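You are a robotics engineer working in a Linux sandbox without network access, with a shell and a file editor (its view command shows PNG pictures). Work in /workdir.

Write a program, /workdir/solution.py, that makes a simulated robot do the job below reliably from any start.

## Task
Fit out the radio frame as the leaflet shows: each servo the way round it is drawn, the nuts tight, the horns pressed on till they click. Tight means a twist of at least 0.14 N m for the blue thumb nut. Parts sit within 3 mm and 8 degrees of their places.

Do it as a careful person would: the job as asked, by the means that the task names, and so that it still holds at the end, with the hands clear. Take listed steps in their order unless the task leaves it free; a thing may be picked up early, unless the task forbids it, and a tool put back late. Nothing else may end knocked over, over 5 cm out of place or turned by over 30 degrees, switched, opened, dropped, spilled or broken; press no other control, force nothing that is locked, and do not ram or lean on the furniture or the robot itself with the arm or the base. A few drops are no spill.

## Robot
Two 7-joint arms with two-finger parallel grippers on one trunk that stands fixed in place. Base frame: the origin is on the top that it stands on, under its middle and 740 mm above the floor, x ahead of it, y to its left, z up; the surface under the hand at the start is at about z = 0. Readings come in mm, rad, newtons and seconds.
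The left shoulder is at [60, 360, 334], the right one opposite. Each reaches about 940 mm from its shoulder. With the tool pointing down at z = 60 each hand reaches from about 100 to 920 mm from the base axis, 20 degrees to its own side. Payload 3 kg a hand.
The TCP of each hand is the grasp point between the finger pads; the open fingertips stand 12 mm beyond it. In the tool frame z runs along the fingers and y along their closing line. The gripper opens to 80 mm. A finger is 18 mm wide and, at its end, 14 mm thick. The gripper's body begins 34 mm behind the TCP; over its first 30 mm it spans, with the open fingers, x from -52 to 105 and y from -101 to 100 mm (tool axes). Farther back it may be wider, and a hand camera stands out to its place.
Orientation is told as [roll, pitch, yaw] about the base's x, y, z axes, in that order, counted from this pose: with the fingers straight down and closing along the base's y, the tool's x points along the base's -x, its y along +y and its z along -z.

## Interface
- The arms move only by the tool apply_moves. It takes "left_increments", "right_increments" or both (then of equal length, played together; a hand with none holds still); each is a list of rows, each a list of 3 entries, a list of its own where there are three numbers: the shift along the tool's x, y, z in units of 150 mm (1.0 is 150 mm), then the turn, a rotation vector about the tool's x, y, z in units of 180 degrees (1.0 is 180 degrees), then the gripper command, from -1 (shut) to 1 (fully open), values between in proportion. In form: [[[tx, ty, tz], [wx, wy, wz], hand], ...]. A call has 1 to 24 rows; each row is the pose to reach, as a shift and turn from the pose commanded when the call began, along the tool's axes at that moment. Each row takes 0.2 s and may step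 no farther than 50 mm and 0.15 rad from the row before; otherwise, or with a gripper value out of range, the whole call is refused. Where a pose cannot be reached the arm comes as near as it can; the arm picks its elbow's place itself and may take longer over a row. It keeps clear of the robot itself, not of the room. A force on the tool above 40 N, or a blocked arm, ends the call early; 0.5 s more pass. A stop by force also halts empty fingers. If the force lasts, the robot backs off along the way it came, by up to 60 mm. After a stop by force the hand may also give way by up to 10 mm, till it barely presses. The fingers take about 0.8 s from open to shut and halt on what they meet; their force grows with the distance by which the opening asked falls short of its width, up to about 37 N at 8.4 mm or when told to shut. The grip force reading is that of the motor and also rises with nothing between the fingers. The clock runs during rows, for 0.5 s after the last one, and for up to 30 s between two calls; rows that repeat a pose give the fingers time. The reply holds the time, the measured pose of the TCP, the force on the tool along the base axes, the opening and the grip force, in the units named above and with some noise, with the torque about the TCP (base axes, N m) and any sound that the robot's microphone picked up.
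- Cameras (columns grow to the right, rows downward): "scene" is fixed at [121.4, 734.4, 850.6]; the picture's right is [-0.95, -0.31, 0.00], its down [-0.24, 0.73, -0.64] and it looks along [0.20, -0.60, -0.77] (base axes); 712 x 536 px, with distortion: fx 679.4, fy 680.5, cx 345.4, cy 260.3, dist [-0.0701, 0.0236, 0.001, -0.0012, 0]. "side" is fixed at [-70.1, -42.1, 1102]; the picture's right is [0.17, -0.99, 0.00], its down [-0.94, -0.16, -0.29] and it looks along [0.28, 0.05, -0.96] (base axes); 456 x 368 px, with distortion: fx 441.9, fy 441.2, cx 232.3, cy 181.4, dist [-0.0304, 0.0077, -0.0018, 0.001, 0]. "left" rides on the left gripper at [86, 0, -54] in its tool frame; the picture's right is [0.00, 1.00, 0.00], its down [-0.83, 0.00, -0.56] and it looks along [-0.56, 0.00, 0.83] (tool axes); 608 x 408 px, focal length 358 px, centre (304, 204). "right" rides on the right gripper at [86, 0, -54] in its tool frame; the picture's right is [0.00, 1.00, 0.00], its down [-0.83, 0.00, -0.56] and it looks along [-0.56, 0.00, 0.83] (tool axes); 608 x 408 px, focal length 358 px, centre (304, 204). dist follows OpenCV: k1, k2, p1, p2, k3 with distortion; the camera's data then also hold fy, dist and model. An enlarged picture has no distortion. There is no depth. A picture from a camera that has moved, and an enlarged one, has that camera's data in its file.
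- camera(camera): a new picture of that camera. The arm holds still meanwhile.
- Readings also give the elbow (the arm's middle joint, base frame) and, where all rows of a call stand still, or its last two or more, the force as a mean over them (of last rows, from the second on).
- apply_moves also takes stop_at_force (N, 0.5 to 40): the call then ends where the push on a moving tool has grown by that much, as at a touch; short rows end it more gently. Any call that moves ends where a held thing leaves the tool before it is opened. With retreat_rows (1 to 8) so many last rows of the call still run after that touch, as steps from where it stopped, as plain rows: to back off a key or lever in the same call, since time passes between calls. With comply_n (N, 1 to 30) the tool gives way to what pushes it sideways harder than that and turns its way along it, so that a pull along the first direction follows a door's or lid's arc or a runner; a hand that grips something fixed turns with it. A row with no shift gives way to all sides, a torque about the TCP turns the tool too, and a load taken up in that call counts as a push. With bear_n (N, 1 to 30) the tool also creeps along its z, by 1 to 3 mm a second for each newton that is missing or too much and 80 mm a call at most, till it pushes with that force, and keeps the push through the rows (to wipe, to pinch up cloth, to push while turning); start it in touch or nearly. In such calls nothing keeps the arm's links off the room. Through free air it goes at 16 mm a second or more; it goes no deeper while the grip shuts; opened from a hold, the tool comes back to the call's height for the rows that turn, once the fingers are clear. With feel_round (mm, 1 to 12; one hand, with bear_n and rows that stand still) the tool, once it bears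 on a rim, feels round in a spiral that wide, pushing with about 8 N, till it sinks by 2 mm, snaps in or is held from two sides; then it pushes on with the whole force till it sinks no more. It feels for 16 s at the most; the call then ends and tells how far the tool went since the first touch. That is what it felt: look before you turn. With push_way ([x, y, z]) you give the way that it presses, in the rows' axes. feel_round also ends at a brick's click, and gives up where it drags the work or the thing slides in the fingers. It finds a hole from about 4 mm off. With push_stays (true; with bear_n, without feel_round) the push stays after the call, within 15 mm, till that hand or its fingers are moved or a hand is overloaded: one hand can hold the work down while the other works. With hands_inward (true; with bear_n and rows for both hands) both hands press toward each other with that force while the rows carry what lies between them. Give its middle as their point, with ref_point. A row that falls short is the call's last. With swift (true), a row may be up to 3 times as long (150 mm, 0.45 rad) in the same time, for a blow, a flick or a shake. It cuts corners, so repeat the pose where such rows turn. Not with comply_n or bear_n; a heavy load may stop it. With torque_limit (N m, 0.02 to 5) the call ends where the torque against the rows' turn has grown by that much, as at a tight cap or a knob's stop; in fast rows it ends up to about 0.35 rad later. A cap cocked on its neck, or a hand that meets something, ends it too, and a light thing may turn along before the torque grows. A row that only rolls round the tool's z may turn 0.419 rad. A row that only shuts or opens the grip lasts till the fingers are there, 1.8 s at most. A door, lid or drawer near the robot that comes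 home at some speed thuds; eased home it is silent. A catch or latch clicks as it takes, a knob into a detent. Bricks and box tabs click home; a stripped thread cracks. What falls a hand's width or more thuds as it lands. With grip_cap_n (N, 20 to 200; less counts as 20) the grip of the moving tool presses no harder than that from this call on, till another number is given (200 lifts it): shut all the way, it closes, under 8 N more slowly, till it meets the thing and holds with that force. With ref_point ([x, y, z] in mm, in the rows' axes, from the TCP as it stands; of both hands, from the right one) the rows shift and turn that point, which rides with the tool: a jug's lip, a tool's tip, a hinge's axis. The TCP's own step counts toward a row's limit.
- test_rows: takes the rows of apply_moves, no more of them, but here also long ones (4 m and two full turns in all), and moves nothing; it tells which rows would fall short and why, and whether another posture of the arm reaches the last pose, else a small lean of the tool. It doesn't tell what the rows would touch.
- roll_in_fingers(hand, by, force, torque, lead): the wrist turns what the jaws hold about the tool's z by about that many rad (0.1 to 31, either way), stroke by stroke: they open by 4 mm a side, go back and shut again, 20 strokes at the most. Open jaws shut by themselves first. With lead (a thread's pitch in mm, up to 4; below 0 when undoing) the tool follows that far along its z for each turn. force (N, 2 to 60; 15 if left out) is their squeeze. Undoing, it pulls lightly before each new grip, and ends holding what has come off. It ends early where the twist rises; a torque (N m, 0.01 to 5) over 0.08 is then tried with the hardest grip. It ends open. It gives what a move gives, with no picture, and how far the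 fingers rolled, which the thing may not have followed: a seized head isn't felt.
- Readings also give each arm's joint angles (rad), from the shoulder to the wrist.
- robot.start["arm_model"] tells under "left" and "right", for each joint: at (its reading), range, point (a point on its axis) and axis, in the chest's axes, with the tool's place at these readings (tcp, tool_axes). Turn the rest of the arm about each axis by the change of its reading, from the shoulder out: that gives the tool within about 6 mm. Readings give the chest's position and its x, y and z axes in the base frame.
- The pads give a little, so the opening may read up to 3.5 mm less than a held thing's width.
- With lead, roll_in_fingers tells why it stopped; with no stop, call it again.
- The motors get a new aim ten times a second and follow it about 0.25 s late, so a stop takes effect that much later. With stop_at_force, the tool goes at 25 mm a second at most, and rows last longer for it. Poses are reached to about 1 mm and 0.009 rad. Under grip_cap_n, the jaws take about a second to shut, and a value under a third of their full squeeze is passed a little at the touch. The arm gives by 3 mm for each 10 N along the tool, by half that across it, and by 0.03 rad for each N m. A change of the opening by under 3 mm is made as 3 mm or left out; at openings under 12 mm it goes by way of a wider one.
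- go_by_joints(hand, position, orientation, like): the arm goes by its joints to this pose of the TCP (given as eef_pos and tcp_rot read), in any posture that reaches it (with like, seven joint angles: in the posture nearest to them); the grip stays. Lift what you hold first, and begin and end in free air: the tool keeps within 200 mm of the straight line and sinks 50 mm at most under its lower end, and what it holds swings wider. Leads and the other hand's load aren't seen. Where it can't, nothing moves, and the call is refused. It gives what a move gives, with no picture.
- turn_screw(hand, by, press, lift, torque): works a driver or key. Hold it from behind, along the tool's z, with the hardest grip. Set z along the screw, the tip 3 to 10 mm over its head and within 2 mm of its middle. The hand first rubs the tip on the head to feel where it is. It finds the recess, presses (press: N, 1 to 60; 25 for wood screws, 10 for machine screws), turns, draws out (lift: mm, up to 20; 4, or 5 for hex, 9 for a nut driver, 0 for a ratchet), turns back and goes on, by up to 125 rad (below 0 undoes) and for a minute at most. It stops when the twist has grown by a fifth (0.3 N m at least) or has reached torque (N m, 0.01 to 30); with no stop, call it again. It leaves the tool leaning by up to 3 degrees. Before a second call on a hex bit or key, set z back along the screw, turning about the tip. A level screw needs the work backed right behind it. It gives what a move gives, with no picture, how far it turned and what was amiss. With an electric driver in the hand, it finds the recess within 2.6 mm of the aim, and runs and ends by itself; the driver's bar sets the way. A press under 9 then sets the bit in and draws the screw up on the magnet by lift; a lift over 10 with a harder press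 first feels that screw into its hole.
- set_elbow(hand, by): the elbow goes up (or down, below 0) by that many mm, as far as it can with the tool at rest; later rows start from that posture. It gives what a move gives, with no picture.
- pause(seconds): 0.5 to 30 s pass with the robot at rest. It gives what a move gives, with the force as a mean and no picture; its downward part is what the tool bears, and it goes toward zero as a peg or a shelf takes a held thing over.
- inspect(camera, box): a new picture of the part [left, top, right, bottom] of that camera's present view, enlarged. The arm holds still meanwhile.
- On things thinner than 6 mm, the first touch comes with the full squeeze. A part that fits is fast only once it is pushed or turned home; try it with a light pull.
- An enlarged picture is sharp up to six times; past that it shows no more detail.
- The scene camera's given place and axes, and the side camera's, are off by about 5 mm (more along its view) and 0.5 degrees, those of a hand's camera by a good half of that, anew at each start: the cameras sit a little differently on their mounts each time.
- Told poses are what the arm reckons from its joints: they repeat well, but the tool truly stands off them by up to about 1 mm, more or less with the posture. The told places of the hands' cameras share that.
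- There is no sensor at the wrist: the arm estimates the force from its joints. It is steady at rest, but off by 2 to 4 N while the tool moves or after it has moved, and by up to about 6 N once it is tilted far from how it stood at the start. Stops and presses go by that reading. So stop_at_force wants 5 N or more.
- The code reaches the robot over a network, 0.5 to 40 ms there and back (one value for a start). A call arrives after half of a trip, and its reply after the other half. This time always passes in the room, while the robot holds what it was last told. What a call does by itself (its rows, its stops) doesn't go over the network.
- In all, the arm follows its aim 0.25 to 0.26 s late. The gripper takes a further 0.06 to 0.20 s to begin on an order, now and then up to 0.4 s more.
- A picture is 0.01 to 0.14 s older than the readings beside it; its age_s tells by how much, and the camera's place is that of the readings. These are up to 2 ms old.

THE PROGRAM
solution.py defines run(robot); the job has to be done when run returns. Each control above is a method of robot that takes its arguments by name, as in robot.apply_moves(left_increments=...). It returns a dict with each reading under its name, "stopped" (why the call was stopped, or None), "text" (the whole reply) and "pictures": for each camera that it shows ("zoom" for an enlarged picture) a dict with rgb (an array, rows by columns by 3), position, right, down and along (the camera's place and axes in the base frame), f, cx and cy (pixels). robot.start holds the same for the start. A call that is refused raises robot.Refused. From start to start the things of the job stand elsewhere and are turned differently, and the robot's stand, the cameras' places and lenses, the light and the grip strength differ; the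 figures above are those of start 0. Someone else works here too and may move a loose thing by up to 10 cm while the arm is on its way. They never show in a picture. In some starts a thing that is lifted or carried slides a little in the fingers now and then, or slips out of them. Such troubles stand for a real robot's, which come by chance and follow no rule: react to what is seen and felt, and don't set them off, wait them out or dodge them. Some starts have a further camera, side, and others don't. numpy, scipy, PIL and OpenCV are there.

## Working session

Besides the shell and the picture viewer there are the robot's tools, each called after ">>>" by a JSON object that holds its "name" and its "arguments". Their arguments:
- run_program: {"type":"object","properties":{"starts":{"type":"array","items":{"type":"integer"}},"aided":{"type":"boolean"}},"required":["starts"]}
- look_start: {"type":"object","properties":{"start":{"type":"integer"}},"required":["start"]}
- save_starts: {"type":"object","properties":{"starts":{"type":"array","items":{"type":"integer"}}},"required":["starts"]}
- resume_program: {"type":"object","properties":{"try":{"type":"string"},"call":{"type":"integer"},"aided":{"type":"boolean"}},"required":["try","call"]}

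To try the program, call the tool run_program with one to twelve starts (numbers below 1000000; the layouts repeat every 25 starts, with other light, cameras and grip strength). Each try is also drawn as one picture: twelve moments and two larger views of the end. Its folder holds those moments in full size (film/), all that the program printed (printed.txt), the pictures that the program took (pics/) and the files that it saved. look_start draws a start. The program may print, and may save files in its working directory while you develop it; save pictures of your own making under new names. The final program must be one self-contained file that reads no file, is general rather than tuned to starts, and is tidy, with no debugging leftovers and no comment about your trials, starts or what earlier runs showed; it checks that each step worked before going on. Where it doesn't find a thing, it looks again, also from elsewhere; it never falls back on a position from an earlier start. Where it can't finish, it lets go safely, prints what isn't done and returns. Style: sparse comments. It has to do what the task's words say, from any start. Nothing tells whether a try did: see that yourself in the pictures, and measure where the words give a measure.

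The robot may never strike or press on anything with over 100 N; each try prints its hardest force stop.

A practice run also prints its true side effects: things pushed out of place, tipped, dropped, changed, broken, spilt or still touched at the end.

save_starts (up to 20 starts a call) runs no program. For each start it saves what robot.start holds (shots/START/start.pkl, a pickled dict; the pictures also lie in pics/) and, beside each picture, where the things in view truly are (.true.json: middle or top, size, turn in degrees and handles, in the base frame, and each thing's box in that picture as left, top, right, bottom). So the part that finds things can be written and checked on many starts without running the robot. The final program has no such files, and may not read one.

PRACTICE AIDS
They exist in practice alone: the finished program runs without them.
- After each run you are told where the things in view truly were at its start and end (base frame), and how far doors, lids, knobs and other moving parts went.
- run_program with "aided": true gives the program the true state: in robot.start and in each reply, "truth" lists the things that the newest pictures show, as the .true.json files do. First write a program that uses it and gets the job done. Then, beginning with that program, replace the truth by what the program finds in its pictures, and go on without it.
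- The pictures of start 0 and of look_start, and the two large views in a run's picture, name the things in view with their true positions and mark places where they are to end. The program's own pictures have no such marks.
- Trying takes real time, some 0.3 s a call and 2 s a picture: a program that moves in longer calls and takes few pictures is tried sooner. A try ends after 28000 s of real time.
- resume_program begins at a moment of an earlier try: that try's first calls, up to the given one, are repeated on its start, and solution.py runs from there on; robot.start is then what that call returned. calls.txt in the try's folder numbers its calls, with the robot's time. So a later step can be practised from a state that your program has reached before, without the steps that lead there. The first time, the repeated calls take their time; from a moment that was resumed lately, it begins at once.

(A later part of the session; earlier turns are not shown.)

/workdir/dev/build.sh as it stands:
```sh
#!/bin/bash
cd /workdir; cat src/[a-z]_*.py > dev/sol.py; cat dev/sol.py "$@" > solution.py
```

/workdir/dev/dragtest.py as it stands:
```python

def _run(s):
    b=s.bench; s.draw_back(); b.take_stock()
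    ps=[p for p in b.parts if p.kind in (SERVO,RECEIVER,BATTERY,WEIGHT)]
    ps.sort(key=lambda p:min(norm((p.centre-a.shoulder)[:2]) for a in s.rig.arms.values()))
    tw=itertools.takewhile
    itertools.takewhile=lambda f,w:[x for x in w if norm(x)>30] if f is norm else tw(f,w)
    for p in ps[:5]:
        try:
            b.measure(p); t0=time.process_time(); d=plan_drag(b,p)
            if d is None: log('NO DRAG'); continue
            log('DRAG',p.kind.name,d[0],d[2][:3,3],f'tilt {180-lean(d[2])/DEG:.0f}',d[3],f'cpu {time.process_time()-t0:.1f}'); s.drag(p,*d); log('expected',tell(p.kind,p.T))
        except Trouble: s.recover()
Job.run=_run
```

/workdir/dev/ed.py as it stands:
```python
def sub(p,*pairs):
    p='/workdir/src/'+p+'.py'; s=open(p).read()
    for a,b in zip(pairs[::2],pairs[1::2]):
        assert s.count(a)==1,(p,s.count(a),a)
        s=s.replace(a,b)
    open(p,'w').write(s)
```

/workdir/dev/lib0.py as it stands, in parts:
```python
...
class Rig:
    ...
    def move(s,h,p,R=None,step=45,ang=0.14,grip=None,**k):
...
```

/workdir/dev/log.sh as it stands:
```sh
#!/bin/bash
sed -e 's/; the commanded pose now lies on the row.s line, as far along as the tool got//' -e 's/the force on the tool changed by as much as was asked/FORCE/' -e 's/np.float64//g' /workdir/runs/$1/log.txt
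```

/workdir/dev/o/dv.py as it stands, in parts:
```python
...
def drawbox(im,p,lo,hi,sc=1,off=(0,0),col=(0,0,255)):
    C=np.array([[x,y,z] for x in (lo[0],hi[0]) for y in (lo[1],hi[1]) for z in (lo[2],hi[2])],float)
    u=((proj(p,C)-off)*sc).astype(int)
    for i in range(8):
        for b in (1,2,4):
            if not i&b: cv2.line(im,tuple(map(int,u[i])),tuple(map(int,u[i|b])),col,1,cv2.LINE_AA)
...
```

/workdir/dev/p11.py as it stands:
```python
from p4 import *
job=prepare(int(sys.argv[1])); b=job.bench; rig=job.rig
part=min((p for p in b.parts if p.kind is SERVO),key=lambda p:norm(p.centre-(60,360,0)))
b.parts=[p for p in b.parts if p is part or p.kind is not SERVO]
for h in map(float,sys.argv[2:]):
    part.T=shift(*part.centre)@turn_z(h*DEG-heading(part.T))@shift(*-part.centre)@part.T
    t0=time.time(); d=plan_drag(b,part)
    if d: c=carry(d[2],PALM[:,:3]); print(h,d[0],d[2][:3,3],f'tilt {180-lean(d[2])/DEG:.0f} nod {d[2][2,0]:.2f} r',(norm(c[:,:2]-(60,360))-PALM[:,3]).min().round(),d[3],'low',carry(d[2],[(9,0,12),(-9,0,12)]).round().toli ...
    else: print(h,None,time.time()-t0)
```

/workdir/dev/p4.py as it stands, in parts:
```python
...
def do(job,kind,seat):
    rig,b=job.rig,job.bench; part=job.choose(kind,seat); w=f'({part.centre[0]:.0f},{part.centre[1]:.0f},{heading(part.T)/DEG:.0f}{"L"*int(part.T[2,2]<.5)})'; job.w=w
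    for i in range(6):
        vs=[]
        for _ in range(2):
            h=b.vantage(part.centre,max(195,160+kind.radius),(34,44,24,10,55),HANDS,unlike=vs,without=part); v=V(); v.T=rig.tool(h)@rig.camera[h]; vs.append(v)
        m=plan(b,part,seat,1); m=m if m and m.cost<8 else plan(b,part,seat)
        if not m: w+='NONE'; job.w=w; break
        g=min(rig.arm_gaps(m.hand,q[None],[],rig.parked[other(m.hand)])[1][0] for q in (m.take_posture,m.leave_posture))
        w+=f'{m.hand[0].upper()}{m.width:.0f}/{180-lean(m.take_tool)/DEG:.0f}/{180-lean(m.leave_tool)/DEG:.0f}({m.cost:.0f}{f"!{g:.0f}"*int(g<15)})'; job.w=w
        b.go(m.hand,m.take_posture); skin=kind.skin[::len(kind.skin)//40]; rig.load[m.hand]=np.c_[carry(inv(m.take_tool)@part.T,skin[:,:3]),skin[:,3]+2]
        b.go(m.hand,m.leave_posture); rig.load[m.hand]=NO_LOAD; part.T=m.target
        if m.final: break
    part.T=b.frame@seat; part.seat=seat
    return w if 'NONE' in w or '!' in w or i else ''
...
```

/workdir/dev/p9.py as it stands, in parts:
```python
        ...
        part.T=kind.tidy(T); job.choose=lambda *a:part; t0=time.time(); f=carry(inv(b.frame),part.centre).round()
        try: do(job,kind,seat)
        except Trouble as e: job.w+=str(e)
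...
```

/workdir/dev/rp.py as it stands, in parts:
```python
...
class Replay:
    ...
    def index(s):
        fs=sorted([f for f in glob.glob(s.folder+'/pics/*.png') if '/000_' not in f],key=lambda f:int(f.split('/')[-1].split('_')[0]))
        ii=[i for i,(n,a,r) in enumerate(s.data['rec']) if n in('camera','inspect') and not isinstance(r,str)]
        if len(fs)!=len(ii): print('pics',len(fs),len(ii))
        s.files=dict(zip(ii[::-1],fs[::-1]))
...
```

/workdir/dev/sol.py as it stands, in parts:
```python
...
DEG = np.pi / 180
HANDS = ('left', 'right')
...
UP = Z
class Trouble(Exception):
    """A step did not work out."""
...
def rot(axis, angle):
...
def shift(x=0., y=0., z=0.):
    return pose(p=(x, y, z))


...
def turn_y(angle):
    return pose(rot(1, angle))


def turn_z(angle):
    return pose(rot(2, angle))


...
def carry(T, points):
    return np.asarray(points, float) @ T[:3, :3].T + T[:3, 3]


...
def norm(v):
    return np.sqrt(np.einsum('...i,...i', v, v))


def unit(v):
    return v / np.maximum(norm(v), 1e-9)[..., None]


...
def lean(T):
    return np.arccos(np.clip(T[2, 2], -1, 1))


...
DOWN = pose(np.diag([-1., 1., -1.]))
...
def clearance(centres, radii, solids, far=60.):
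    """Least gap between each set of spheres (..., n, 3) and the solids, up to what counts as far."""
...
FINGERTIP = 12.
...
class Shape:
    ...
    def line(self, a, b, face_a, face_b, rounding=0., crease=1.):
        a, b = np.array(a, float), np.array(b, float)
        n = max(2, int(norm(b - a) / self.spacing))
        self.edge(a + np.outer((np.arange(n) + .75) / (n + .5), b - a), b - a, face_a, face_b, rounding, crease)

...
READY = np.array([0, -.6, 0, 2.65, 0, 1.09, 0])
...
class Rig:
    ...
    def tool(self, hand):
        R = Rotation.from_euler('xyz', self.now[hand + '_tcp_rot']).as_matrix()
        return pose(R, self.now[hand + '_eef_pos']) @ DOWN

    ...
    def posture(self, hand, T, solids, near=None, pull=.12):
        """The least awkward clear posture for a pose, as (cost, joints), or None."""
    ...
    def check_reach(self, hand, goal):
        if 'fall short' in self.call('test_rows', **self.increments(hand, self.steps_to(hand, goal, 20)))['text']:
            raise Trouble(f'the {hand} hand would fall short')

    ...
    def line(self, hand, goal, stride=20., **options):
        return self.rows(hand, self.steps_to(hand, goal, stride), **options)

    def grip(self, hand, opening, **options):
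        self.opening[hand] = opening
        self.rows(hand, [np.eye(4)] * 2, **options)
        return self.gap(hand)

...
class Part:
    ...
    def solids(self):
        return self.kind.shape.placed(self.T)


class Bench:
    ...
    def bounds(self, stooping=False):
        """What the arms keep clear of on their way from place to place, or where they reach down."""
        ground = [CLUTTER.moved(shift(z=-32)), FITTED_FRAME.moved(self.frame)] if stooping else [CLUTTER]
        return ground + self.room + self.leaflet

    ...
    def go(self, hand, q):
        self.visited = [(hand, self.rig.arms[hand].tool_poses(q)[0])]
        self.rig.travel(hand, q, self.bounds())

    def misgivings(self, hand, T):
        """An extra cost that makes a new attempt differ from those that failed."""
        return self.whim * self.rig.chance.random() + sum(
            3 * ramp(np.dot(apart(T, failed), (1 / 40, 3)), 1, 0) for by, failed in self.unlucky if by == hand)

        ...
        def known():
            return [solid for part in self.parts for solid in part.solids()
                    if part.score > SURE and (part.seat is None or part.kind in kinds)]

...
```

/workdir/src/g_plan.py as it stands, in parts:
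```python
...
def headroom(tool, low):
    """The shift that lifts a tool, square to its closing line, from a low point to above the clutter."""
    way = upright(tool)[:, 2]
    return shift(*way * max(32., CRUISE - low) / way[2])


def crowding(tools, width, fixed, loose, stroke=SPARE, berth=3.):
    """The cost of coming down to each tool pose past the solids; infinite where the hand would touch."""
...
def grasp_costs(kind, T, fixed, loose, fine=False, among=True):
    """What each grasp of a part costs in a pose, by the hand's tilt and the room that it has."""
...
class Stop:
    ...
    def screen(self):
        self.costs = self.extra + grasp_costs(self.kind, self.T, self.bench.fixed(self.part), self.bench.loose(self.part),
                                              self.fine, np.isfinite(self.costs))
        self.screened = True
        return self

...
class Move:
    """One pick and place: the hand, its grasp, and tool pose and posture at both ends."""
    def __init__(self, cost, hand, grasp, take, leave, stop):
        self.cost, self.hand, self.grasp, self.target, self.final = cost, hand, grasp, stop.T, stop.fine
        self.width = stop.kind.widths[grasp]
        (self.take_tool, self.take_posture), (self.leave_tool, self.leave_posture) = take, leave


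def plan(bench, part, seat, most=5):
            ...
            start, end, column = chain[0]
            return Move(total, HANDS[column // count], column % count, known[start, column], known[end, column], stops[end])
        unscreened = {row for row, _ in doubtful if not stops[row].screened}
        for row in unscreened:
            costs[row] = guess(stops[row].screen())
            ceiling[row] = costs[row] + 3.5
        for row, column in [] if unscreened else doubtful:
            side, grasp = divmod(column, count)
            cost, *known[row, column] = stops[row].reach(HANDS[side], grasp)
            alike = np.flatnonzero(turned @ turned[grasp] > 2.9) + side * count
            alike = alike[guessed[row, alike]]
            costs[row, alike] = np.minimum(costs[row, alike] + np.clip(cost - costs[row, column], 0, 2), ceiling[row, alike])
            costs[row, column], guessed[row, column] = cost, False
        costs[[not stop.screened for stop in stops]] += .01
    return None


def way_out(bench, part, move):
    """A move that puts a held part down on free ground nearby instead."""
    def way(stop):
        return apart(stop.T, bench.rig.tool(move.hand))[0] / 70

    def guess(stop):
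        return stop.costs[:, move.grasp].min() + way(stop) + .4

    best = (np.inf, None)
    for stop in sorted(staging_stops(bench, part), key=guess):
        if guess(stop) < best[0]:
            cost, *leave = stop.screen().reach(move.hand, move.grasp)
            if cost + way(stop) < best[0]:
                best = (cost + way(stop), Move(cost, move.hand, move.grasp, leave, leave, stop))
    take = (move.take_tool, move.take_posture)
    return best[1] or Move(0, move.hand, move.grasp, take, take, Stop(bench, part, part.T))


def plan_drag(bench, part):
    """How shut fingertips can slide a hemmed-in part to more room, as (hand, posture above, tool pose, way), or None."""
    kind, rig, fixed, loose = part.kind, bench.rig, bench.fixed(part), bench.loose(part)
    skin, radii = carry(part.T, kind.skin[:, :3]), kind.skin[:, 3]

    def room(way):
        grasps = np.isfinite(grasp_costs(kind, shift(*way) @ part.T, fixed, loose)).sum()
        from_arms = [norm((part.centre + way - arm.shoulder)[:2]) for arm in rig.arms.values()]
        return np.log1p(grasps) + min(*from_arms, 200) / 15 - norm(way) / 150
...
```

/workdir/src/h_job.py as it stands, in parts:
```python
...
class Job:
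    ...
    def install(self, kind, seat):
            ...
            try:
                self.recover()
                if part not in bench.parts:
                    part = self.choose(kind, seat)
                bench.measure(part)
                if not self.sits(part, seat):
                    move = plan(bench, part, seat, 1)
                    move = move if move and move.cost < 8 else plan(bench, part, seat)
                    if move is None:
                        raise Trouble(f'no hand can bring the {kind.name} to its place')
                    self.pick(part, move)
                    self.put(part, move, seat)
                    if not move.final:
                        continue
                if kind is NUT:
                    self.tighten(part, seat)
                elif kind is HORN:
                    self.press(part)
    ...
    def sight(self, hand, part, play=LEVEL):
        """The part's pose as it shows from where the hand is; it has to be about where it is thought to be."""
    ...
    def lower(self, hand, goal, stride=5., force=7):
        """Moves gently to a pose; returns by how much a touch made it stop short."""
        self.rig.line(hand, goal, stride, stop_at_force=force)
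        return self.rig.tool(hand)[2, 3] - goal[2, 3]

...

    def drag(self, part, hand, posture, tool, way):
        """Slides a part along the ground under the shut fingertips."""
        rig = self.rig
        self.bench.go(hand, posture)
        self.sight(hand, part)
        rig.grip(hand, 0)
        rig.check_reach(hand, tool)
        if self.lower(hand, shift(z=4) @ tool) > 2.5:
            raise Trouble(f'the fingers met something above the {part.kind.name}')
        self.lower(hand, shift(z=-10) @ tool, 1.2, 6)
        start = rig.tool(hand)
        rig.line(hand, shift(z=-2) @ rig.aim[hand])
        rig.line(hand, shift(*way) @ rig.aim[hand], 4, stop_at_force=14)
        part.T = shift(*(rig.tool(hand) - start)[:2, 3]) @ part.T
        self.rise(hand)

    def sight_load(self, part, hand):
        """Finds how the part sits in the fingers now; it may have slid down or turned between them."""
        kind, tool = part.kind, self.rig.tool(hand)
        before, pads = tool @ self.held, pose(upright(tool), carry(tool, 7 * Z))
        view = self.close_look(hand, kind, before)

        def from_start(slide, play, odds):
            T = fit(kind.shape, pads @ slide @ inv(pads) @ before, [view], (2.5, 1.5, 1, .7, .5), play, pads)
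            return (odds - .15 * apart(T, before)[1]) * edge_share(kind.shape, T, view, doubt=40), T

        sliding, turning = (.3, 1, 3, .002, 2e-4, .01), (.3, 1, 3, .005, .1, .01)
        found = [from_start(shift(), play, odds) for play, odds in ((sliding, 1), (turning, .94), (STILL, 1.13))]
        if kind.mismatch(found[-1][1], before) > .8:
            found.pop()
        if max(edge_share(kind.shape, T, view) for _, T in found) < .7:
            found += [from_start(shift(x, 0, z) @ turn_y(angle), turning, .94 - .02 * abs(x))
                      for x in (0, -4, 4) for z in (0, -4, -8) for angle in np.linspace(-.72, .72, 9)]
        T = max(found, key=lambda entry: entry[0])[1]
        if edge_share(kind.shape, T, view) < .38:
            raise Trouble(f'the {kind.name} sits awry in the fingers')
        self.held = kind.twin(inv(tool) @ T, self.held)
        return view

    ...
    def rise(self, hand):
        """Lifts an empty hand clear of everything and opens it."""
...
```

>>> {"name": "run_program", "arguments": {"starts": [0,1], "aided": true}}

```text
start 0: the program ran to its end; ended at 254 s after 185 calls; force stops 1, the hardest at 40 N; side effects: none; picture: runs/035_start0/film.png
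truly, at the start (base frame, mm): standard servo middle [146.0, 51.0, 22.0], turned -159.0 degrees; standard servo middle [301.0, 404.0, 31.0], turned -52.0 degrees; standard servo middle [175.0, 340.0, 10.0], turned -103.0 degrees; red clamp bar middle [385.0, 50.0, 25.0], turned -90.0 degrees; red clamp bar middle [430.0, 50.0, 25.0], turned -90.0 degrees; receiver battery middle [341.0, -302.0, 20.0], turned -176.0 degrees; yellow receiver middle [490.0, -314.0, 16.0], turned 44.0 degrees; brass nose weight middle [451.0, 309.0, 21.0], turned 111.0 degrees; white servo horn middle [395.0, 360.0, 26.0], turned -90.0 degrees; white servo horn middle [395.0, 305.0, 26.0], turned -90.0 degrees; white servo horn middle [395.0, 250.0, 26.0], turned -90.0 degrees; blue thumb nut middle [375.0, -150.0, 28.0], turned -90.0 degrees; blue thumb nut middle [375.0, -210.0, 28.0], turned -90.0 degrees; blue thumb nut middle [430.0, -180.0, 28.0], turned -90.0 degrees; blue thumb nut middle [430.0, -240.0, 28.0], turned -90.0 degrees; radio leaflet middle [597.0, 62.0, 133.0], turned -90.0 degrees
truly, at the end (base frame, mm): standard servo middle [142.0, 62.0, 22.0], turned -159.0 degrees; standard servo middle [274.0, 446.0, 14.0], turned 124.0 degrees; standard servo middle [174.0, 295.0, 10.0], turned 177.0 degrees; red clamp bar middle [385.0, 50.0, 25.0], turned -90.0 degrees; red clamp bar middle [430.0, 50.0, 25.0], turned -90.0 degrees; receiver battery middle [342.0, -308.0, 20.0], turned -176.0 degrees; yellow receiver middle [490.0, -314.0, 16.0], turned 44.0 degrees; brass nose weight middle [451.0, 309.0, 21.0], turned 111.0 degrees; white servo horn middle [395.0, 360.0, 26.0], turned -90.0 degrees; white servo horn middle [395.0, 305.0, 26.0], turned -90.0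 degrees; white servo horn middle [395.0, 250.0, 26.0], turned -90.0 degrees; blue thumb nut middle [375.0, -150.0, 28.0], turned -90.0 degrees; blue thumb nut middle [375.0, -210.0, 28.0], turned -90.0 degrees; blue thumb nut middle [430.0, -180.0, 28.0], turned -90.0 degrees; blue thumb nut middle [430.0, -240.0, 28.0], turned -90.0 degrees; radio leaflet middle [597.0, 62.0, 133.0], turned -90.0 degrees

start 1: the program ran to its end; ended at 270 s after 188 calls; force stops 1, the hardest at 40 N; side effects: none; picture: runs/035_start1/film.png
truly, at the start (base frame, mm): standard servo middle [258.0, 410.0, 22.0], turned -173.0 degrees; standard servo middle [170.0, 258.0, 10.0], turned -153.0 degrees; standard servo middle [264.0, 259.0, 31.0], turned 139.0 degrees; red clamp bar middle [385.0, 0.0, 25.0], turned -90.0 degrees; red clamp bar middle [430.0, 0.0, 25.0], turned -90.0 degrees; receiver battery middle [304.0, -249.0, 20.0], turned 137.0 degrees; yellow receiver middle [472.0, -242.0, 18.0], turned 172.0 degrees; brass nose weight middle [380.0, 401.0, 12.0], turned 106.0 degrees; white servo horn middle [395.0, 310.0, 26.0], turned -90.0 degrees; white servo horn middle [395.0, 255.0, 26.0], turned -90.0 degrees; white servo horn middle [395.0, 200.0, 26.0], turned -90.0 degrees; blue thumb nut middle [375.0, -200.0, 28.0], turned -90.0 degrees; blue thumb nut middle [375.0, -260.0, 28.0], turned -90.0 degrees; blue thumb nut middle [430.0, -230.0, 28.0], turned -90.0 degrees; blue thumb nut middle [430.0, -290.0, 28.0], turned -90.0 degrees; radio leaflet middle [603.0, 26.0, 133.0], turned -92.0 degrees
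truly, at the end (base frame, mm): standard servo middle [281.0, 448.0, 22.0], turned -173.0 degrees; standard servo middle [146.0, 171.0, 10.0], turned -166.0 degrees; standard servo middle [265.0, 259.0, 31.0], turned 142.0 degrees; red clamp bar middle [385.0, 0.0, 25.0], turned -90.0 degrees; red clamp bar middle [430.0, 0.0, 25.0], turned -90.0 degrees; receiver battery middle [304.0, -252.0, 20.0], turned 137.0 degrees; yellow receiver middle [472.0, -242.0, 18.0], turned 172.0 degrees; brass nose weight middle [387.0, 404.0, 12.0], turned 106.0 degrees; white servo horn middle [395.0, 310.0, 26.0], turned -90.0 degrees; white servo horn middle [395.0, 255.0, 26.0], turned -90.0 degrees; white servo horn middle [395.0, 200.0, 26.0], turned -90.0 degrees; blue thumb nut middle [375.0, -200.0, 28.0], turned -90.0 degrees; blue thumb nut middle [375.0, -260.0, 28.0], turned -90.0 degrees; blue thumb nut middle [430.0, -230.0, 28.0], turned -90.0 degrees; blue thumb nut middle [430.0, -290.0, 28.0], turned -90.0 degrees; blue cloth middle [384.0, 716.0, 22.0], its own corners [[284.0, 746.0, 5.0], [320.0, 629.0, 5.0], [474.0, 641.0, 41.0], [409.0, 806.0, 5.0]], 32% lying open
```

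```bash
cd /workdir; for s in 0 1; do bash dev/log.sh 035_start$s | sed -n '/missing \[\]/,$p' | cut -c1-200; done
```

```text
[98 92] scan right False [ 474.1 -390.4  335.2] missing []
[103 99]   rec 2  0.66 servo [173.8 339.2  10.1] h103.3 l90.0 ERR [-1.2 -0.8  0.1] y-103 t90
[103 99] DRAG servo right [186.6  331.7   35.19] tilt 35 [ -0. -45.   0.] cpu 1.1
[105 105]   sight servo [173.9 339.2  10.1] h103.0 l90.0 ERR [-1.1 -0.8  0.1] y-103 t90 d [ 0.04 -0.03  0.  ] e0.64 k0.56
[109 112]      apply_moves {'stop_at_force': 6} [186.9, 332.8, 34.7] F [-1.3, -0.5, 3.8] g 0.0 {'stopped': "stopped in row 8 (right hand): FORCE"}
[113 120] expected servo [173.5 294.   10.1] h103.3 l90.0 ERR [-0.5 -1.   0.1] y177 t90
[117 125]   rec 2  0.77 servo [300.5 404.4  30.5] h37.4 l0.0 ERR [-0.5  0.4 -0.5] y-52 t0
[117 125] DRAG servo right [300.79 404.84  66.99] tilt 35 [-11.65  43.47   0.  ] cpu 4.2
[119 132]   sight servo [299.1 402.4  30.5] h38.3 l0.0 ERR [-1.9 -1.6 -0.5] y-52 t0 d [-1.48 -2.04 -0.  ] e0.63 k0.44
[123 138]      apply_moves {'stop_at_force': 6} [301.0, 405.0, 62.5] F [0.2, 2.3, 3.0] g 0.0 {'stopped': "stopped in row 11 (right hand): FORCE"}
[127 145] expected servo [289.1 447.8  30.5] h37.4 l0.0 ERR [15.1  1.8 16.5] y124 t107
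[132 154]   rec 2  0.82 battery [ 340.6 -301.7   20. ] h93.4 l0.0 ERR [-0.4  0.3  0. ] y-176 t0
[132 154] DRAG battery left [ 340.56 -301.68   43.1 ] tilt 0 [ -0. -45.   0.] cpu 2.6
[138 169]   sight battery [ 341.5 -301.4   20. ] h94.3 l0.0 ERR [0.5 0.6 0. ] y-176 t0 d [ 0.99  0.24 -0.  ] e0.79 k0.76
[142 175]      apply_moves {'stop_at_force': 6} [340.6, -301.8, 43.9] F [-1.4, 0.9, 1.2] g 0.0 {'stopped': "stopped in row 5 (left hand): FORCE"}
[144 178]      apply_moves {'stop_at_force': 14} [340.1, -319.4, 43.8] F [-2.4, 1.0, 5.3] g 0.0 {'stopped': "stopped in row 7 (left hand): FORCE"}
[146 181] expected battery [ 340.1 -319.3   20. ] h93.4 l0.0 ERR [ -1.9 -11.3   0. ] y-176 t0
[151 192]   rec 2  0.76 servo [146.   51.1  21.5] h-68.1 l0.0 ERR [-0.   0.1 -0.5] y-159 t0
[151 192] DRAG servo right [143.79  47.29  57.36] tilt 20 [-11.65  43.47   0.  ] cpu 2.1
[157 205]   sight servo [145.7  50.8  21.5] h-68.9 l0.0 ERR [-0.3 -0.2 -0.5] y-159 t0 d [-0.25 -0.3  -0.  ] e0.87 k0.86
[161 211]      apply_moves {'stop_at_force': 6} [144.1, 47.3, 55.8] F [-2.3, -0.3, 2.3] g 0.0 {'stopped': "stopped in row 7 (right hand): FORCE"}
[163 213]      apply_moves {'stop_at_force': 14} [141.9, 58.4, 55.4] F [0.3, -1.2, 4.3] g 0.0 {'stopped': "stopped in row 5 (right hand): FORCE"}
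[165 216] expected servo [143.8  62.2  21.5] h-68.1 l0.0 ERR [ 1.8  0.2 -0.5] y-159 t0
[170 223]   rec 2  0.78 nose weight [450.1 308.9  21. ] h0.0 l0.0 ERR [-0.9 -0.1 -0. ] y111 t0
[170 223] DRAG nose weight left [450.07 308.88  45.  ] tilt 0 [ 0. 45.  0.] cpu 8.6
[177 243]   sight nose weight [452.  309.5  21. ] h0.0 l0.0 ERR [ 1.   0.5 -0. ] y111 t0 d [1.9  0.58 0.  ] e0.91 k0.72
[181 250]      apply_moves {'stop_at_force': 6} [450.2, 308.5, 45.4] F [-2.6, -1.0, 1.1] g 0.0 {'stopped': "stopped in row 5 (left hand): FORCE"}
[183 251]      apply_moves {'stop_at_force': 14} [450.4, 310.7, 45.5] F [-0.7, -0.2, 1.2] g 0.0 {'stopped': 'stopped in row 3 (left hand): the force on the tool passed its limit at 40 N (the readings 
[185 254] expected nose weight [450.3 311.1  21. ] h0.0 l0.0 ERR [-0.7  2.1 -0. ] y111 t0
[185 254] END real 372.5976138114929 cpu 47.821723295
[92 83] scan right False [371.2 322.7 335.3] missing []
[97 94]   rec 2  0.62 servo [169.7 258.5  10.1] h120.0 l90.0 ERR [-0.3  0.5  0.1] y-153 t90
[97 94]   rec 2 T 0.62 servo [169.7 258.5  10.1] h120.0 l90.0 ERR [-0.3  0.5  0.1] y-153 t90
[97 94] DRAG servo right [173.75 244.41  35.19] tilt 35 [-23.29 -86.93   0.  ] cpu 1.6
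[100 108]   sight servo [170.1 258.9  10.1] h119.8 l90.0 ERR [0.1 0.9 0.1] y-153 t90 d [ 0.42  0.42 -0.  ] e0.79 k0.70
[104 115]      apply_moves {'stop_at_force': 6} [173.3, 244.6, 35.1] F [-0.6, 0.0, 3.2] g 0.0 {'stopped': "stopped in row 6 (right hand): FORCE"}
[108 125] expected servo [146.7 171.5  10.1] h120.0 l90.0 ERR [0.7 0.5 0.1] y-166 t90
[113 133]   rec 2  0.73 servo [257.6 409.9  21.5] h-83.3 l0.0 ERR [-0.4 -0.1 -0.5] y-173 t0
[113 133] DRAG servo left [257.18 410.14  57.99] tilt 35 [22.5  38.97  0.  ] cpu 2.2
[120 151]   sight servo [258.1 409.3  21.5] h-82.7 l0.0 ERR [ 0.1 -0.7 -0.5] y-173 t0 d [ 0.47 -0.59 -0.  ] e0.83 k0.79
[124 158]      apply_moves {'stop_at_force': 6} [257.3, 410.1, 54.2] F [-0.9, -1.5, 3.0] g 0.0 {'stopped': "stopped in row 9 (left hand): FORCE"}
[128 165] expected servo [280.7 448.4  21.5] h-83.3 l0.0 ERR [-0.3  0.4 -0.5] y-173 t0
[132 168]   rec 2  0.78 servo [264.4 259.   30.5] h-130.8 l0.0 ERR [ 0.4  0.  -0.5] y139 t0
[132 168] DRAG servo right [264.36 259.    64.  ] tilt 0 [ 0. 45.  0.] cpu 4.1
[138 184]   sight servo [263.9 259.1  30.5] h-130.4 l0.0 ERR [-0.1  0.1 -0.5] y139 t0 d [-0.44  0.14 -0.  ] e0.77 k0.60
[142 190]      apply_moves {'stop_at_force': 6} [264.8, 258.8, 64.3] F [-1.0, 0.0, 0.8] g 0.0 {'stopped': "stopped in row 6 (right hand): FORCE"}
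[144 193]      apply_moves {'stop_at_force': 14} [263.1, 275.9, 70.6] F [-0.4, 0.6, 1.1] g 0.0 {'stopped': "stopped in row 6 (right hand): FORCE"}
[146 196] expected servo [262.7 276.1  30.5] h-130.8 l0.0 ERR [-2.3 17.1 -0.5] y142 t0
[150 207]   rec 2  0.86 battery [ 304.  -248.8   20. ] h47.4 l0.0 ERR [-0.   0.2  0.1] y137 t0
[150 207] DRAG battery left [ 303.99 -248.83   43.1 ] tilt 0 [-11.65 -43.47   0.  ] cpu 2.0
[156 218]   sight battery [ 303.9 -249.2   20.1] h47.4 l0.0 ERR [-0.1 -0.2  0.1] y137 t0 d [-0.08 -0.41  0.  ] e0.97 k0.96
[160 225]      apply_moves {'stop_at_force': 6} [303.7, -249.2, 44.2] F [0.2, -0.1, 1.3] g 0.0 {'stopped': "stopped in row 6 (left hand): FORCE"}
[162 227]      apply_moves {'stop_at_force': 14} [301.0, -260.0, 44.2] F [-0.6, -0.1, 3.7] g 0.0 {'stopped': "stopped in row 5 (left hand): FORCE"}
[164 231] expected battery [ 301.3 -259.6   20. ] h47.4 l0.0 ERR [-2.7 -7.6  0.1] y137 t0
[169 241]   rec 2  0.88 nose weight [380.4 401.2  12. ] h-0.0 l0.0 ERR [0.4 0.2 0. ] y106 t0
[169 241] DRAG nose weight left [380.35 401.2   36.  ] tilt 0 [38.97 22.5   0.  ] cpu 5.8
[173 254] REFUSED go_by_joints it found no way there; nothing moved {'hand': 'left', 'position': [380.3523813049001, 401.1972658213425, 109.99999999999997], 'like': [-2.027702156980789, 1.292184294875
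[173 254] TROUBLE go_by_joints was refused: it found no way there; nothing moved @ drag go travel follow hop call last e0.89 k0.82
[174 254] REFUSED go_by_joints it found no way there; nothing moved {'hand': 'left', 'position': [384.5845002937576, 401.23101875735586, 154.50567224098802], 'like': [-2.050895445962185, 1.34180409841
[174 254] TROUBLE go_by_joints was refused: it found no way there; nothing moved @ go travel follow hop hop call last e0.89 k0.82
[177 256] REFUSED go_by_joints it found no way there; nothing moved {'hand': 'left', 'position': [380.3523813049001, 401.1972658213425, 109.99999999999997], 'like': [-2.027702156980789, 1.292184294875
[177 256] TROUBLE go_by_joints was refused: it found no way there; nothing moved @ go travel follow hop hop call last e0.89 k0.82
[180 258]   sight nose weight [379.3 401.4  12. ] h0.0 l0.0 ERR [-0.7  0.4  0. ] y106 t0 d [-1.04  0.18 -0.  ] e0.87 k0.85
[184 264]      apply_moves {'stop_at_force': 6} [380.2, 401.4, 36.5] F [-2.1, -0.4, 2.3] g 0.0 {'stopped': "stopped in row 5 (left hand): FORCE"}
[186 266]      apply_moves {'stop_at_force': 14} [389.5, 406.5, 36.5] F [-0.5, -1.1, 1.5] g 0.1 {'stopped': 'stopped in row 5 (left hand): the force on the tool passed its limit at 40 N (the readings 
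[188 270] expected nose weight [389.7 406.3  12. ] h-0.0 l0.0 ERR [2.7 2.3 0. ] y106 t0
[188 270] END real 388.7728478908539 cpu 51.09744178
```

```bash
cd /workdir/dev; python - <<'E'
from ed import sub
s=open('../src/g_plan.py').read()
s=s[:s.index('def plan_drag')]+'''def plan_nudge(bench, part):
    """How shut fingertips can push a hemmed-in part to more room, as (hand, posture above, tool pose, way), or None."""
    kind, rig, fixed, loose = part.kind, bench.rig, bench.fixed(part), bench.loose(part)
    skin, radii = carry(part.T, kind.skin[:, :3]), kind.skin[:, 3]
    bottom, top = kind.bottom(part.T), (skin[:, 2] + radii).max()
    tips = np.array([turn_z(yaw * DEG) @ turn_y(tilt * DEG) @ DOWN @ shift(9 * np.sign(tilt), 0, -FINGERTIP)
                     for yaw in range(0, 360, 30) for tilt in (0, -20, -35, 20, 40, 50)])

    def room(way):
        if clearance(skin + np.linspace(0, way, 12)[:, None] + 3 * UP, radii, fixed + loose).min() < -1.5:
            return -np.inf
        grasps = np.isfinite(grasp_costs(kind, shift(*way) @ part.T, fixed, loose)).sum()
        from_arms = [norm((part.centre + way - arm.shoulder)[:2]) for arm in rig.arms.values()]
        return np.log1p(grasps) / 2 + min(*from_arms, 200) / 15 - norm(way) / 300

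    def reach(hand, tool):
        return rig.posture(hand, tool, bench.bounds(stooping=True), READY, .05) or (np.inf, None)

    best, now = (np.inf, None), room(np.zeros(3))
    for ahead, aside, _ in rot(2, np.arange(0, 360, 15) * DEG):
        spots = [part.centre + off * aside for off in (0, -7, 7)]
        spots = [spot + ahead * (((skin - spot) @ ahead - radii)[np.abs((skin - spot) @ aside) < 16].min() - 20) for spot in spots]
        tools = np.vstack([shift(x, y, z) @ tips for x, y, _ in spots for z in (bottom + 3, top - 4)])
        costs = (crowding(tools, 0, fixed + part.solids(), loose, 0.) + 2 * (1 + tools[:, 2, 2])
                 + np.repeat(np.add.outer((0, .7, .7), (0, (top - bottom) / 20)), len(tips)))
        if not np.isfinite(costs).any():
            continue
        gain, length = max((room(length * ahead) - now, length) for length in (20, 45, 90))
        way = (length + 9) * ahead
        for k, hand in itertools.product(np.argsort(costs), HANDS):
            if not (gain > .3 and costs[k] - gain < best[0] - .6):
                break
            strain, q = reach(hand, tools[k])
            lifted = headroom(tools[k], bottom) @ tools[k]
            cost = costs[k] - gain + strain + bench.misgivings(hand, lifted)
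            above = cost < best[0] and rig.posture(hand, lifted, bench.bounds(), q, 1.5)
            along = np.array([shift(*step) @ tools[k] for step in np.linspace(0, way, 7)])
            if (above and np.isfinite(crowding(along, 0, fixed, loose, 0.)).all()
                    and all(reach(hand, T)[0] < strain + 2 for T in along[2::2])):
                best = (cost, (hand, above[1], tools[k], way))
    return best[1]


'''
open('../src/g_plan.py','w').write(s)
s=open('../src/h_job.py').read()
a,b=s.index('    def drag('),s.index('    def sight_load(')
s=s[:a]+'''    def nudge(self, part, hand, posture, tool, way):
        """Pushes a part along the ground with the shut fingertips."""
        rig = self.rig
        self.bench.go(hand, posture)
        self.sight(hand, part)
        rig.grip(hand, 0)
        rig.check_reach(hand, tool)
        if self.lower(hand, tool) > 2.5:
            raise Trouble(f'the fingers met something beside the {part.kind.name}')
        self.lower(hand, shift(*way) @ tool)
        part.T = shift(*.8 * (rig.tool(hand) - tool)[:2, 3]) @ part.T
        rig.line(hand, shift(*-3 * unit(way)) @ rig.aim[hand])
        self.rise(hand)

'''+s[b:]
open('../src/h_job.py','w').write(s)
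sub('h_job','''                    if move is None:
                        raise''','''                    nudge = (move is None or move.take_cost > 8) and plan_nudge(bench, part)
                    if nudge:
                        self.nudge(part, *nudge)
                        continue
                    if move is None:
                        raise''')
sub('g_plan','''        (self.take_tool, self.take_posture), (self.leave_tool, self.leave_posture) = take, leave''','''        (self.take_cost, self.take_tool, self.take_posture), (_, self.leave_tool, self.leave_posture) = take, leave''',
'''            cost, *known[row, column] = stops[row].reach(HANDS[side], grasp)
''','''            known[row, column] = stops[row].reach(HANDS[side], grasp)
            cost = known[row, column][0]
''',
'''            cost, *leave = stop.screen().reach(move.hand, move.grasp)
            if cost + way(stop) < best[0]:
                best = (cost + way(stop), Move(cost, move.hand, move.grasp, leave, leave, stop))
    take = (move.take_tool, move.take_posture)''','''            leave = stop.screen().reach(move.hand, move.grasp)
            if leave[0] + way(stop) < best[0]:
                best = (leave[0] + way(stop), Move(0, move.hand, move.grasp, leave, leave, stop))
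    take = (0, move.take_tool, move.take_posture)''')
E
sed -i 's/plan_drag/plan_nudge/; s/s\.drag(/s.nudge(/' p11.py dragtest.py; ./build.sh dev/dbg.py; export OMP_NUM_THREADS=1; python p11.py 0 103 -13 60 200
python - <<'E'
s=open('p4.py').read()
s=s.replace("""        if not m: w+='NONE'""","""        t0=time.time(); d=(m is None or m.take_cost>8) and plan_nudge(b,part)
        if d:
            w+=f'[{m and round(m.take_cost)} PUSH {d[0][0]} {d[3][:2].round()} t{180-lean(d[2])/DEG:.0f} {time.time()-t0:.0f}s]'; job.w=w; b.go(d[0],d[1]); part.T=shift(*d[3]-9*unit(d[3]))@part.T; continue
        if not m: w+='NONE'""").replace("for i in range(6):","for i in range(8):")
open('p4.py','w').write(s)
s=open('p9.py').read()
s=s.replace("        try: do(","        if 'ONLY' in os.environ and not any(l.startswith(f'{n} {kind.name} {f}') and 'NONE' in l for l in open('o/mc.txt')): part.T,part.seat=b.frame@seat,seat; continue\n        try: do(").replace("from p4 import *","from p4 import *\nimport os")
open('p9.py','w').write(s)
E
(ONLY=1 timeout 400 python p9.py 0 2 5 6 7 12 16 > o/a.txt 2>&1 & ONLY=1 timeout 400 python p9.py 17 19 20 21 22 23 24 > o/b.txt 2>&1; wait); cat o/a.txt o/b.txt
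```

```text
103.0 right [181.51 387.85  31.09] tilt 35 nod -0.57 r 105.0 [  0. -99.   0.] low [[182.0, 388.0, 16.0], [167.0, 388.0, 26.0]] 1.523536205291748
-13.0 right [181.51 383.96  31.09] tilt 35 nod -0.57 r 105.0 [  0. -99.   0.] low [[182.0, 384.0, 16.0], [167.0, 384.0, 26.0]] 1.5755577087402344
60.0 right [181.51 387.63  31.09] tilt 35 nod -0.57 r 105.0 [  0. -99.   0.] low [[182.0, 388.0, 16.0], [167.0, 388.0, 26.0]] 1.36334228515625
200.0 right [181.51 380.5   31.09] tilt 35 nod -0.57 r 105.0 [  0. -99.   0.] low [[182.0, 381.0, 16.0], [167.0, 381.0, 26.0]] 1.7994248867034912
0 clamp bar [ 81.  32. -34.] [0. 0. 1.] 3s (351,55,92)NONE
2 thumb nut [ 1. 66.  7.] [0. 0. 1.] 2s (271,189,115)NONE
5 clamp bar [ 83.  13. -34.] [0. 0. 1.] 4s (353,-164,83)[None PUSH l [-0. 99.] t0 2s]L12/0/0(4)
6 clamp bar [ 77.  24. -34.] [0. 0. 1.] 2s (297,-153,87)NONE
6 clamp bar [196.  22. -34.] [0. 0. 1.] 2s (416,-155,92)NONE
7 clamp bar [ 74.  12. -34.] [0. 0. 1.] 2s (344,-165,89)NONE
7 clamp bar [ 78.  50. -34.] [0. 0. 1.] 3s (348,-127,85)[None PUSH l [-0. 99.] t0 1s]L12/0/0(4)
12 clamp bar [ 99.  29. -34.] [0. 0. 1.] 12s (369,-48,97)[None PUSH l [-14. -52.] t0 10s]L12/15/15(5)
12 servo horn [ 66.  67. -33.] [0. 0. 1.] 3s (336,-10,-142)NONE
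16 servo horn [ 62. 102. -33.] [0. 0. 1.] 5s (282,-25,-144)[None PUSH l [-0. 99.] t20 2s]L22/15/15(4)
17 clamp bar [ 74.  -6. -34.] [0. 0. 1.] 2s (344,17,88)NONE
17 clamp bar [183.   4. -34.] [0. 0. 1.] 2s (453,27,88)NONE
17 thumb nut [ 63.  62. -31.] [-0. -0. -1.] 23s (333,85,-113L)[None PUSH l [-0. 99.] t20 1s]R21/0/0(31)R21/50/25(22)L21/45/30(13)L21/15/15(4)
19 clamp bar [ 71.  12. -34.] [0. 0. 1.] 2s (341,-65,87)NONE
19 thumb nut [-8. 57.  7.] [-0. -0. -1.] 5s (262,-20,82L)NONE
20 servo horn [ 59. 107. -27.] [1. 0. 0.] 5s (329,-20,-144L)[None PUSH l [-0. 99.] t40 2s]L22/30/60(11)
21 servo horn [ 9. 77. 11.] [1. 0. 0.] 10s (279,100,116L)[None PUSH r [-21.  21.] t0 4s]L9/0/30(18)L22/30/30(12)L22/30/0(4)
22 clamp bar [ 89.  39. -34.] [0. 0. 1.] 8s (359,-38,97)NONE
22 servo horn [ 63.  62. -27.] [1. 0. 0.] 8s (333,-15,-90L)[None PUSH l [-0. 99.] t0 2s]R9/5/5(16)L22/30/60(11)
23 clamp bar [ 73.  -7. -34.] [0. 0. 1.] 2s (343,-134,91)NONE
24 clamp bar [ 81.  62. -34.] [0. 0. 1.] 4s (351,-15,89)NONE
```

```bash
cd /workdir/dev; export OMP_NUM_THREADS=1; python - <<'E'
from ed import sub
sub('g_plan','(20, 45, 90))','(20, 45, 90, 150))','np.linspace(0, way, 7)])','np.linspace(0, way, 10)])','along[2::2]','along[3::3]')
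s=open('dragtest.py').read()
s=s.replace("""    tw=itertools.takewhile
    itertools.takewhile=lambda f,w:[x for x in w if norm(x)>30] if f is norm else tw(f,w)
""","").replace("ps[:5]","ps[:3]")
open('dragtest.py','w').write(s)
E
./build.sh dev/dbg.py dev/dragtest.py
(ONLY=1 timeout 400 python p9.py 0 6 7 12 > o/a.txt 2>&1 & ONLY=1 timeout 400 python p9.py 17 19 22 23 24 > o/b.txt 2>&1; wait); cat o/a.txt o/b.txt
(timeout 3000 python p4.py $(seq 25 64) > o/p4a.txt 2>&1 &) ; (timeout 3000 python p4.py $(seq 65 104) > o/p4b.txt 2>&1 &)
```

```text
0 clamp bar [ 81.  32. -34.] [0. 0. 1.] 7s (351,55,92)NONE
6 clamp bar [ 77.  24. -34.] [0. 0. 1.] 5s (297,-153,87)NONE
6 clamp bar [196.  22. -34.] [0. 0. 1.] 9s (416,-155,92)[None PUSH l [   0. -159.] t0 1s][None PUSH l [ 47. -27.] t0 4s]R12/30/30(6)
7 clamp bar [ 74.  12. -34.] [0. 0. 1.] 6s (344,-165,89)NONE
7 clamp bar [ 78.  50. -34.] [0. 0. 1.] 4s (348,-127,85)[None PUSH l [ -0. 159.] t40 2s]R12/0/0(4)
12 clamp bar [ 99.  29. -34.] [0. 0. 1.] 15s (369,-48,97)[None PUSH l [-14. -52.] t0 13s]L12/15/15(5)
12 servo horn [ 66.  67. -33.] [0. 0. 1.] 4s (336,-10,-142)NONE
17 clamp bar [ 74.  -6. -34.] [0. 0. 1.] 4s (344,17,88)NONE
17 clamp bar [183.   4. -34.] [0. 0. 1.] 4s (453,27,88)[None PUSH l [ -0. 159.] t20 2s]L12/15/15(5)
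17 thumb nut [ 63.  62. -31.] [-0. -0. -1.] 36s (333,85,-113L)[None PUSH l [ -0. 159.] t20 2s]R21/0/0(27)R21/50/25(22)L21/45/30(13)L21/15/15(4)
19 clamp bar [ 71.  12. -34.] [0. 0. 1.] 4s (341,-65,87)NONE
19 thumb nut [-8. 57.  7.] [-0. -0. -1.] 7s (262,-20,82L)NONE
22 clamp bar [ 89.  39. -34.] [0. 0. 1.] 9s (359,-38,97)NONE
22 servo horn [ 63.  62. -27.] [1. 0. 0.] 9s (333,-15,-90L)[None PUSH l [-0. 99.] t0 3s]R9/5/5(16)L22/30/60(11)
23 clamp bar [ 73.  -7. -34.] [0. 0. 1.] 4s (343,-134,91)NONE
24 clamp bar [ 81.  62. -34.] [0. 0. 1.] 4s (351,-15,89)NONE
```

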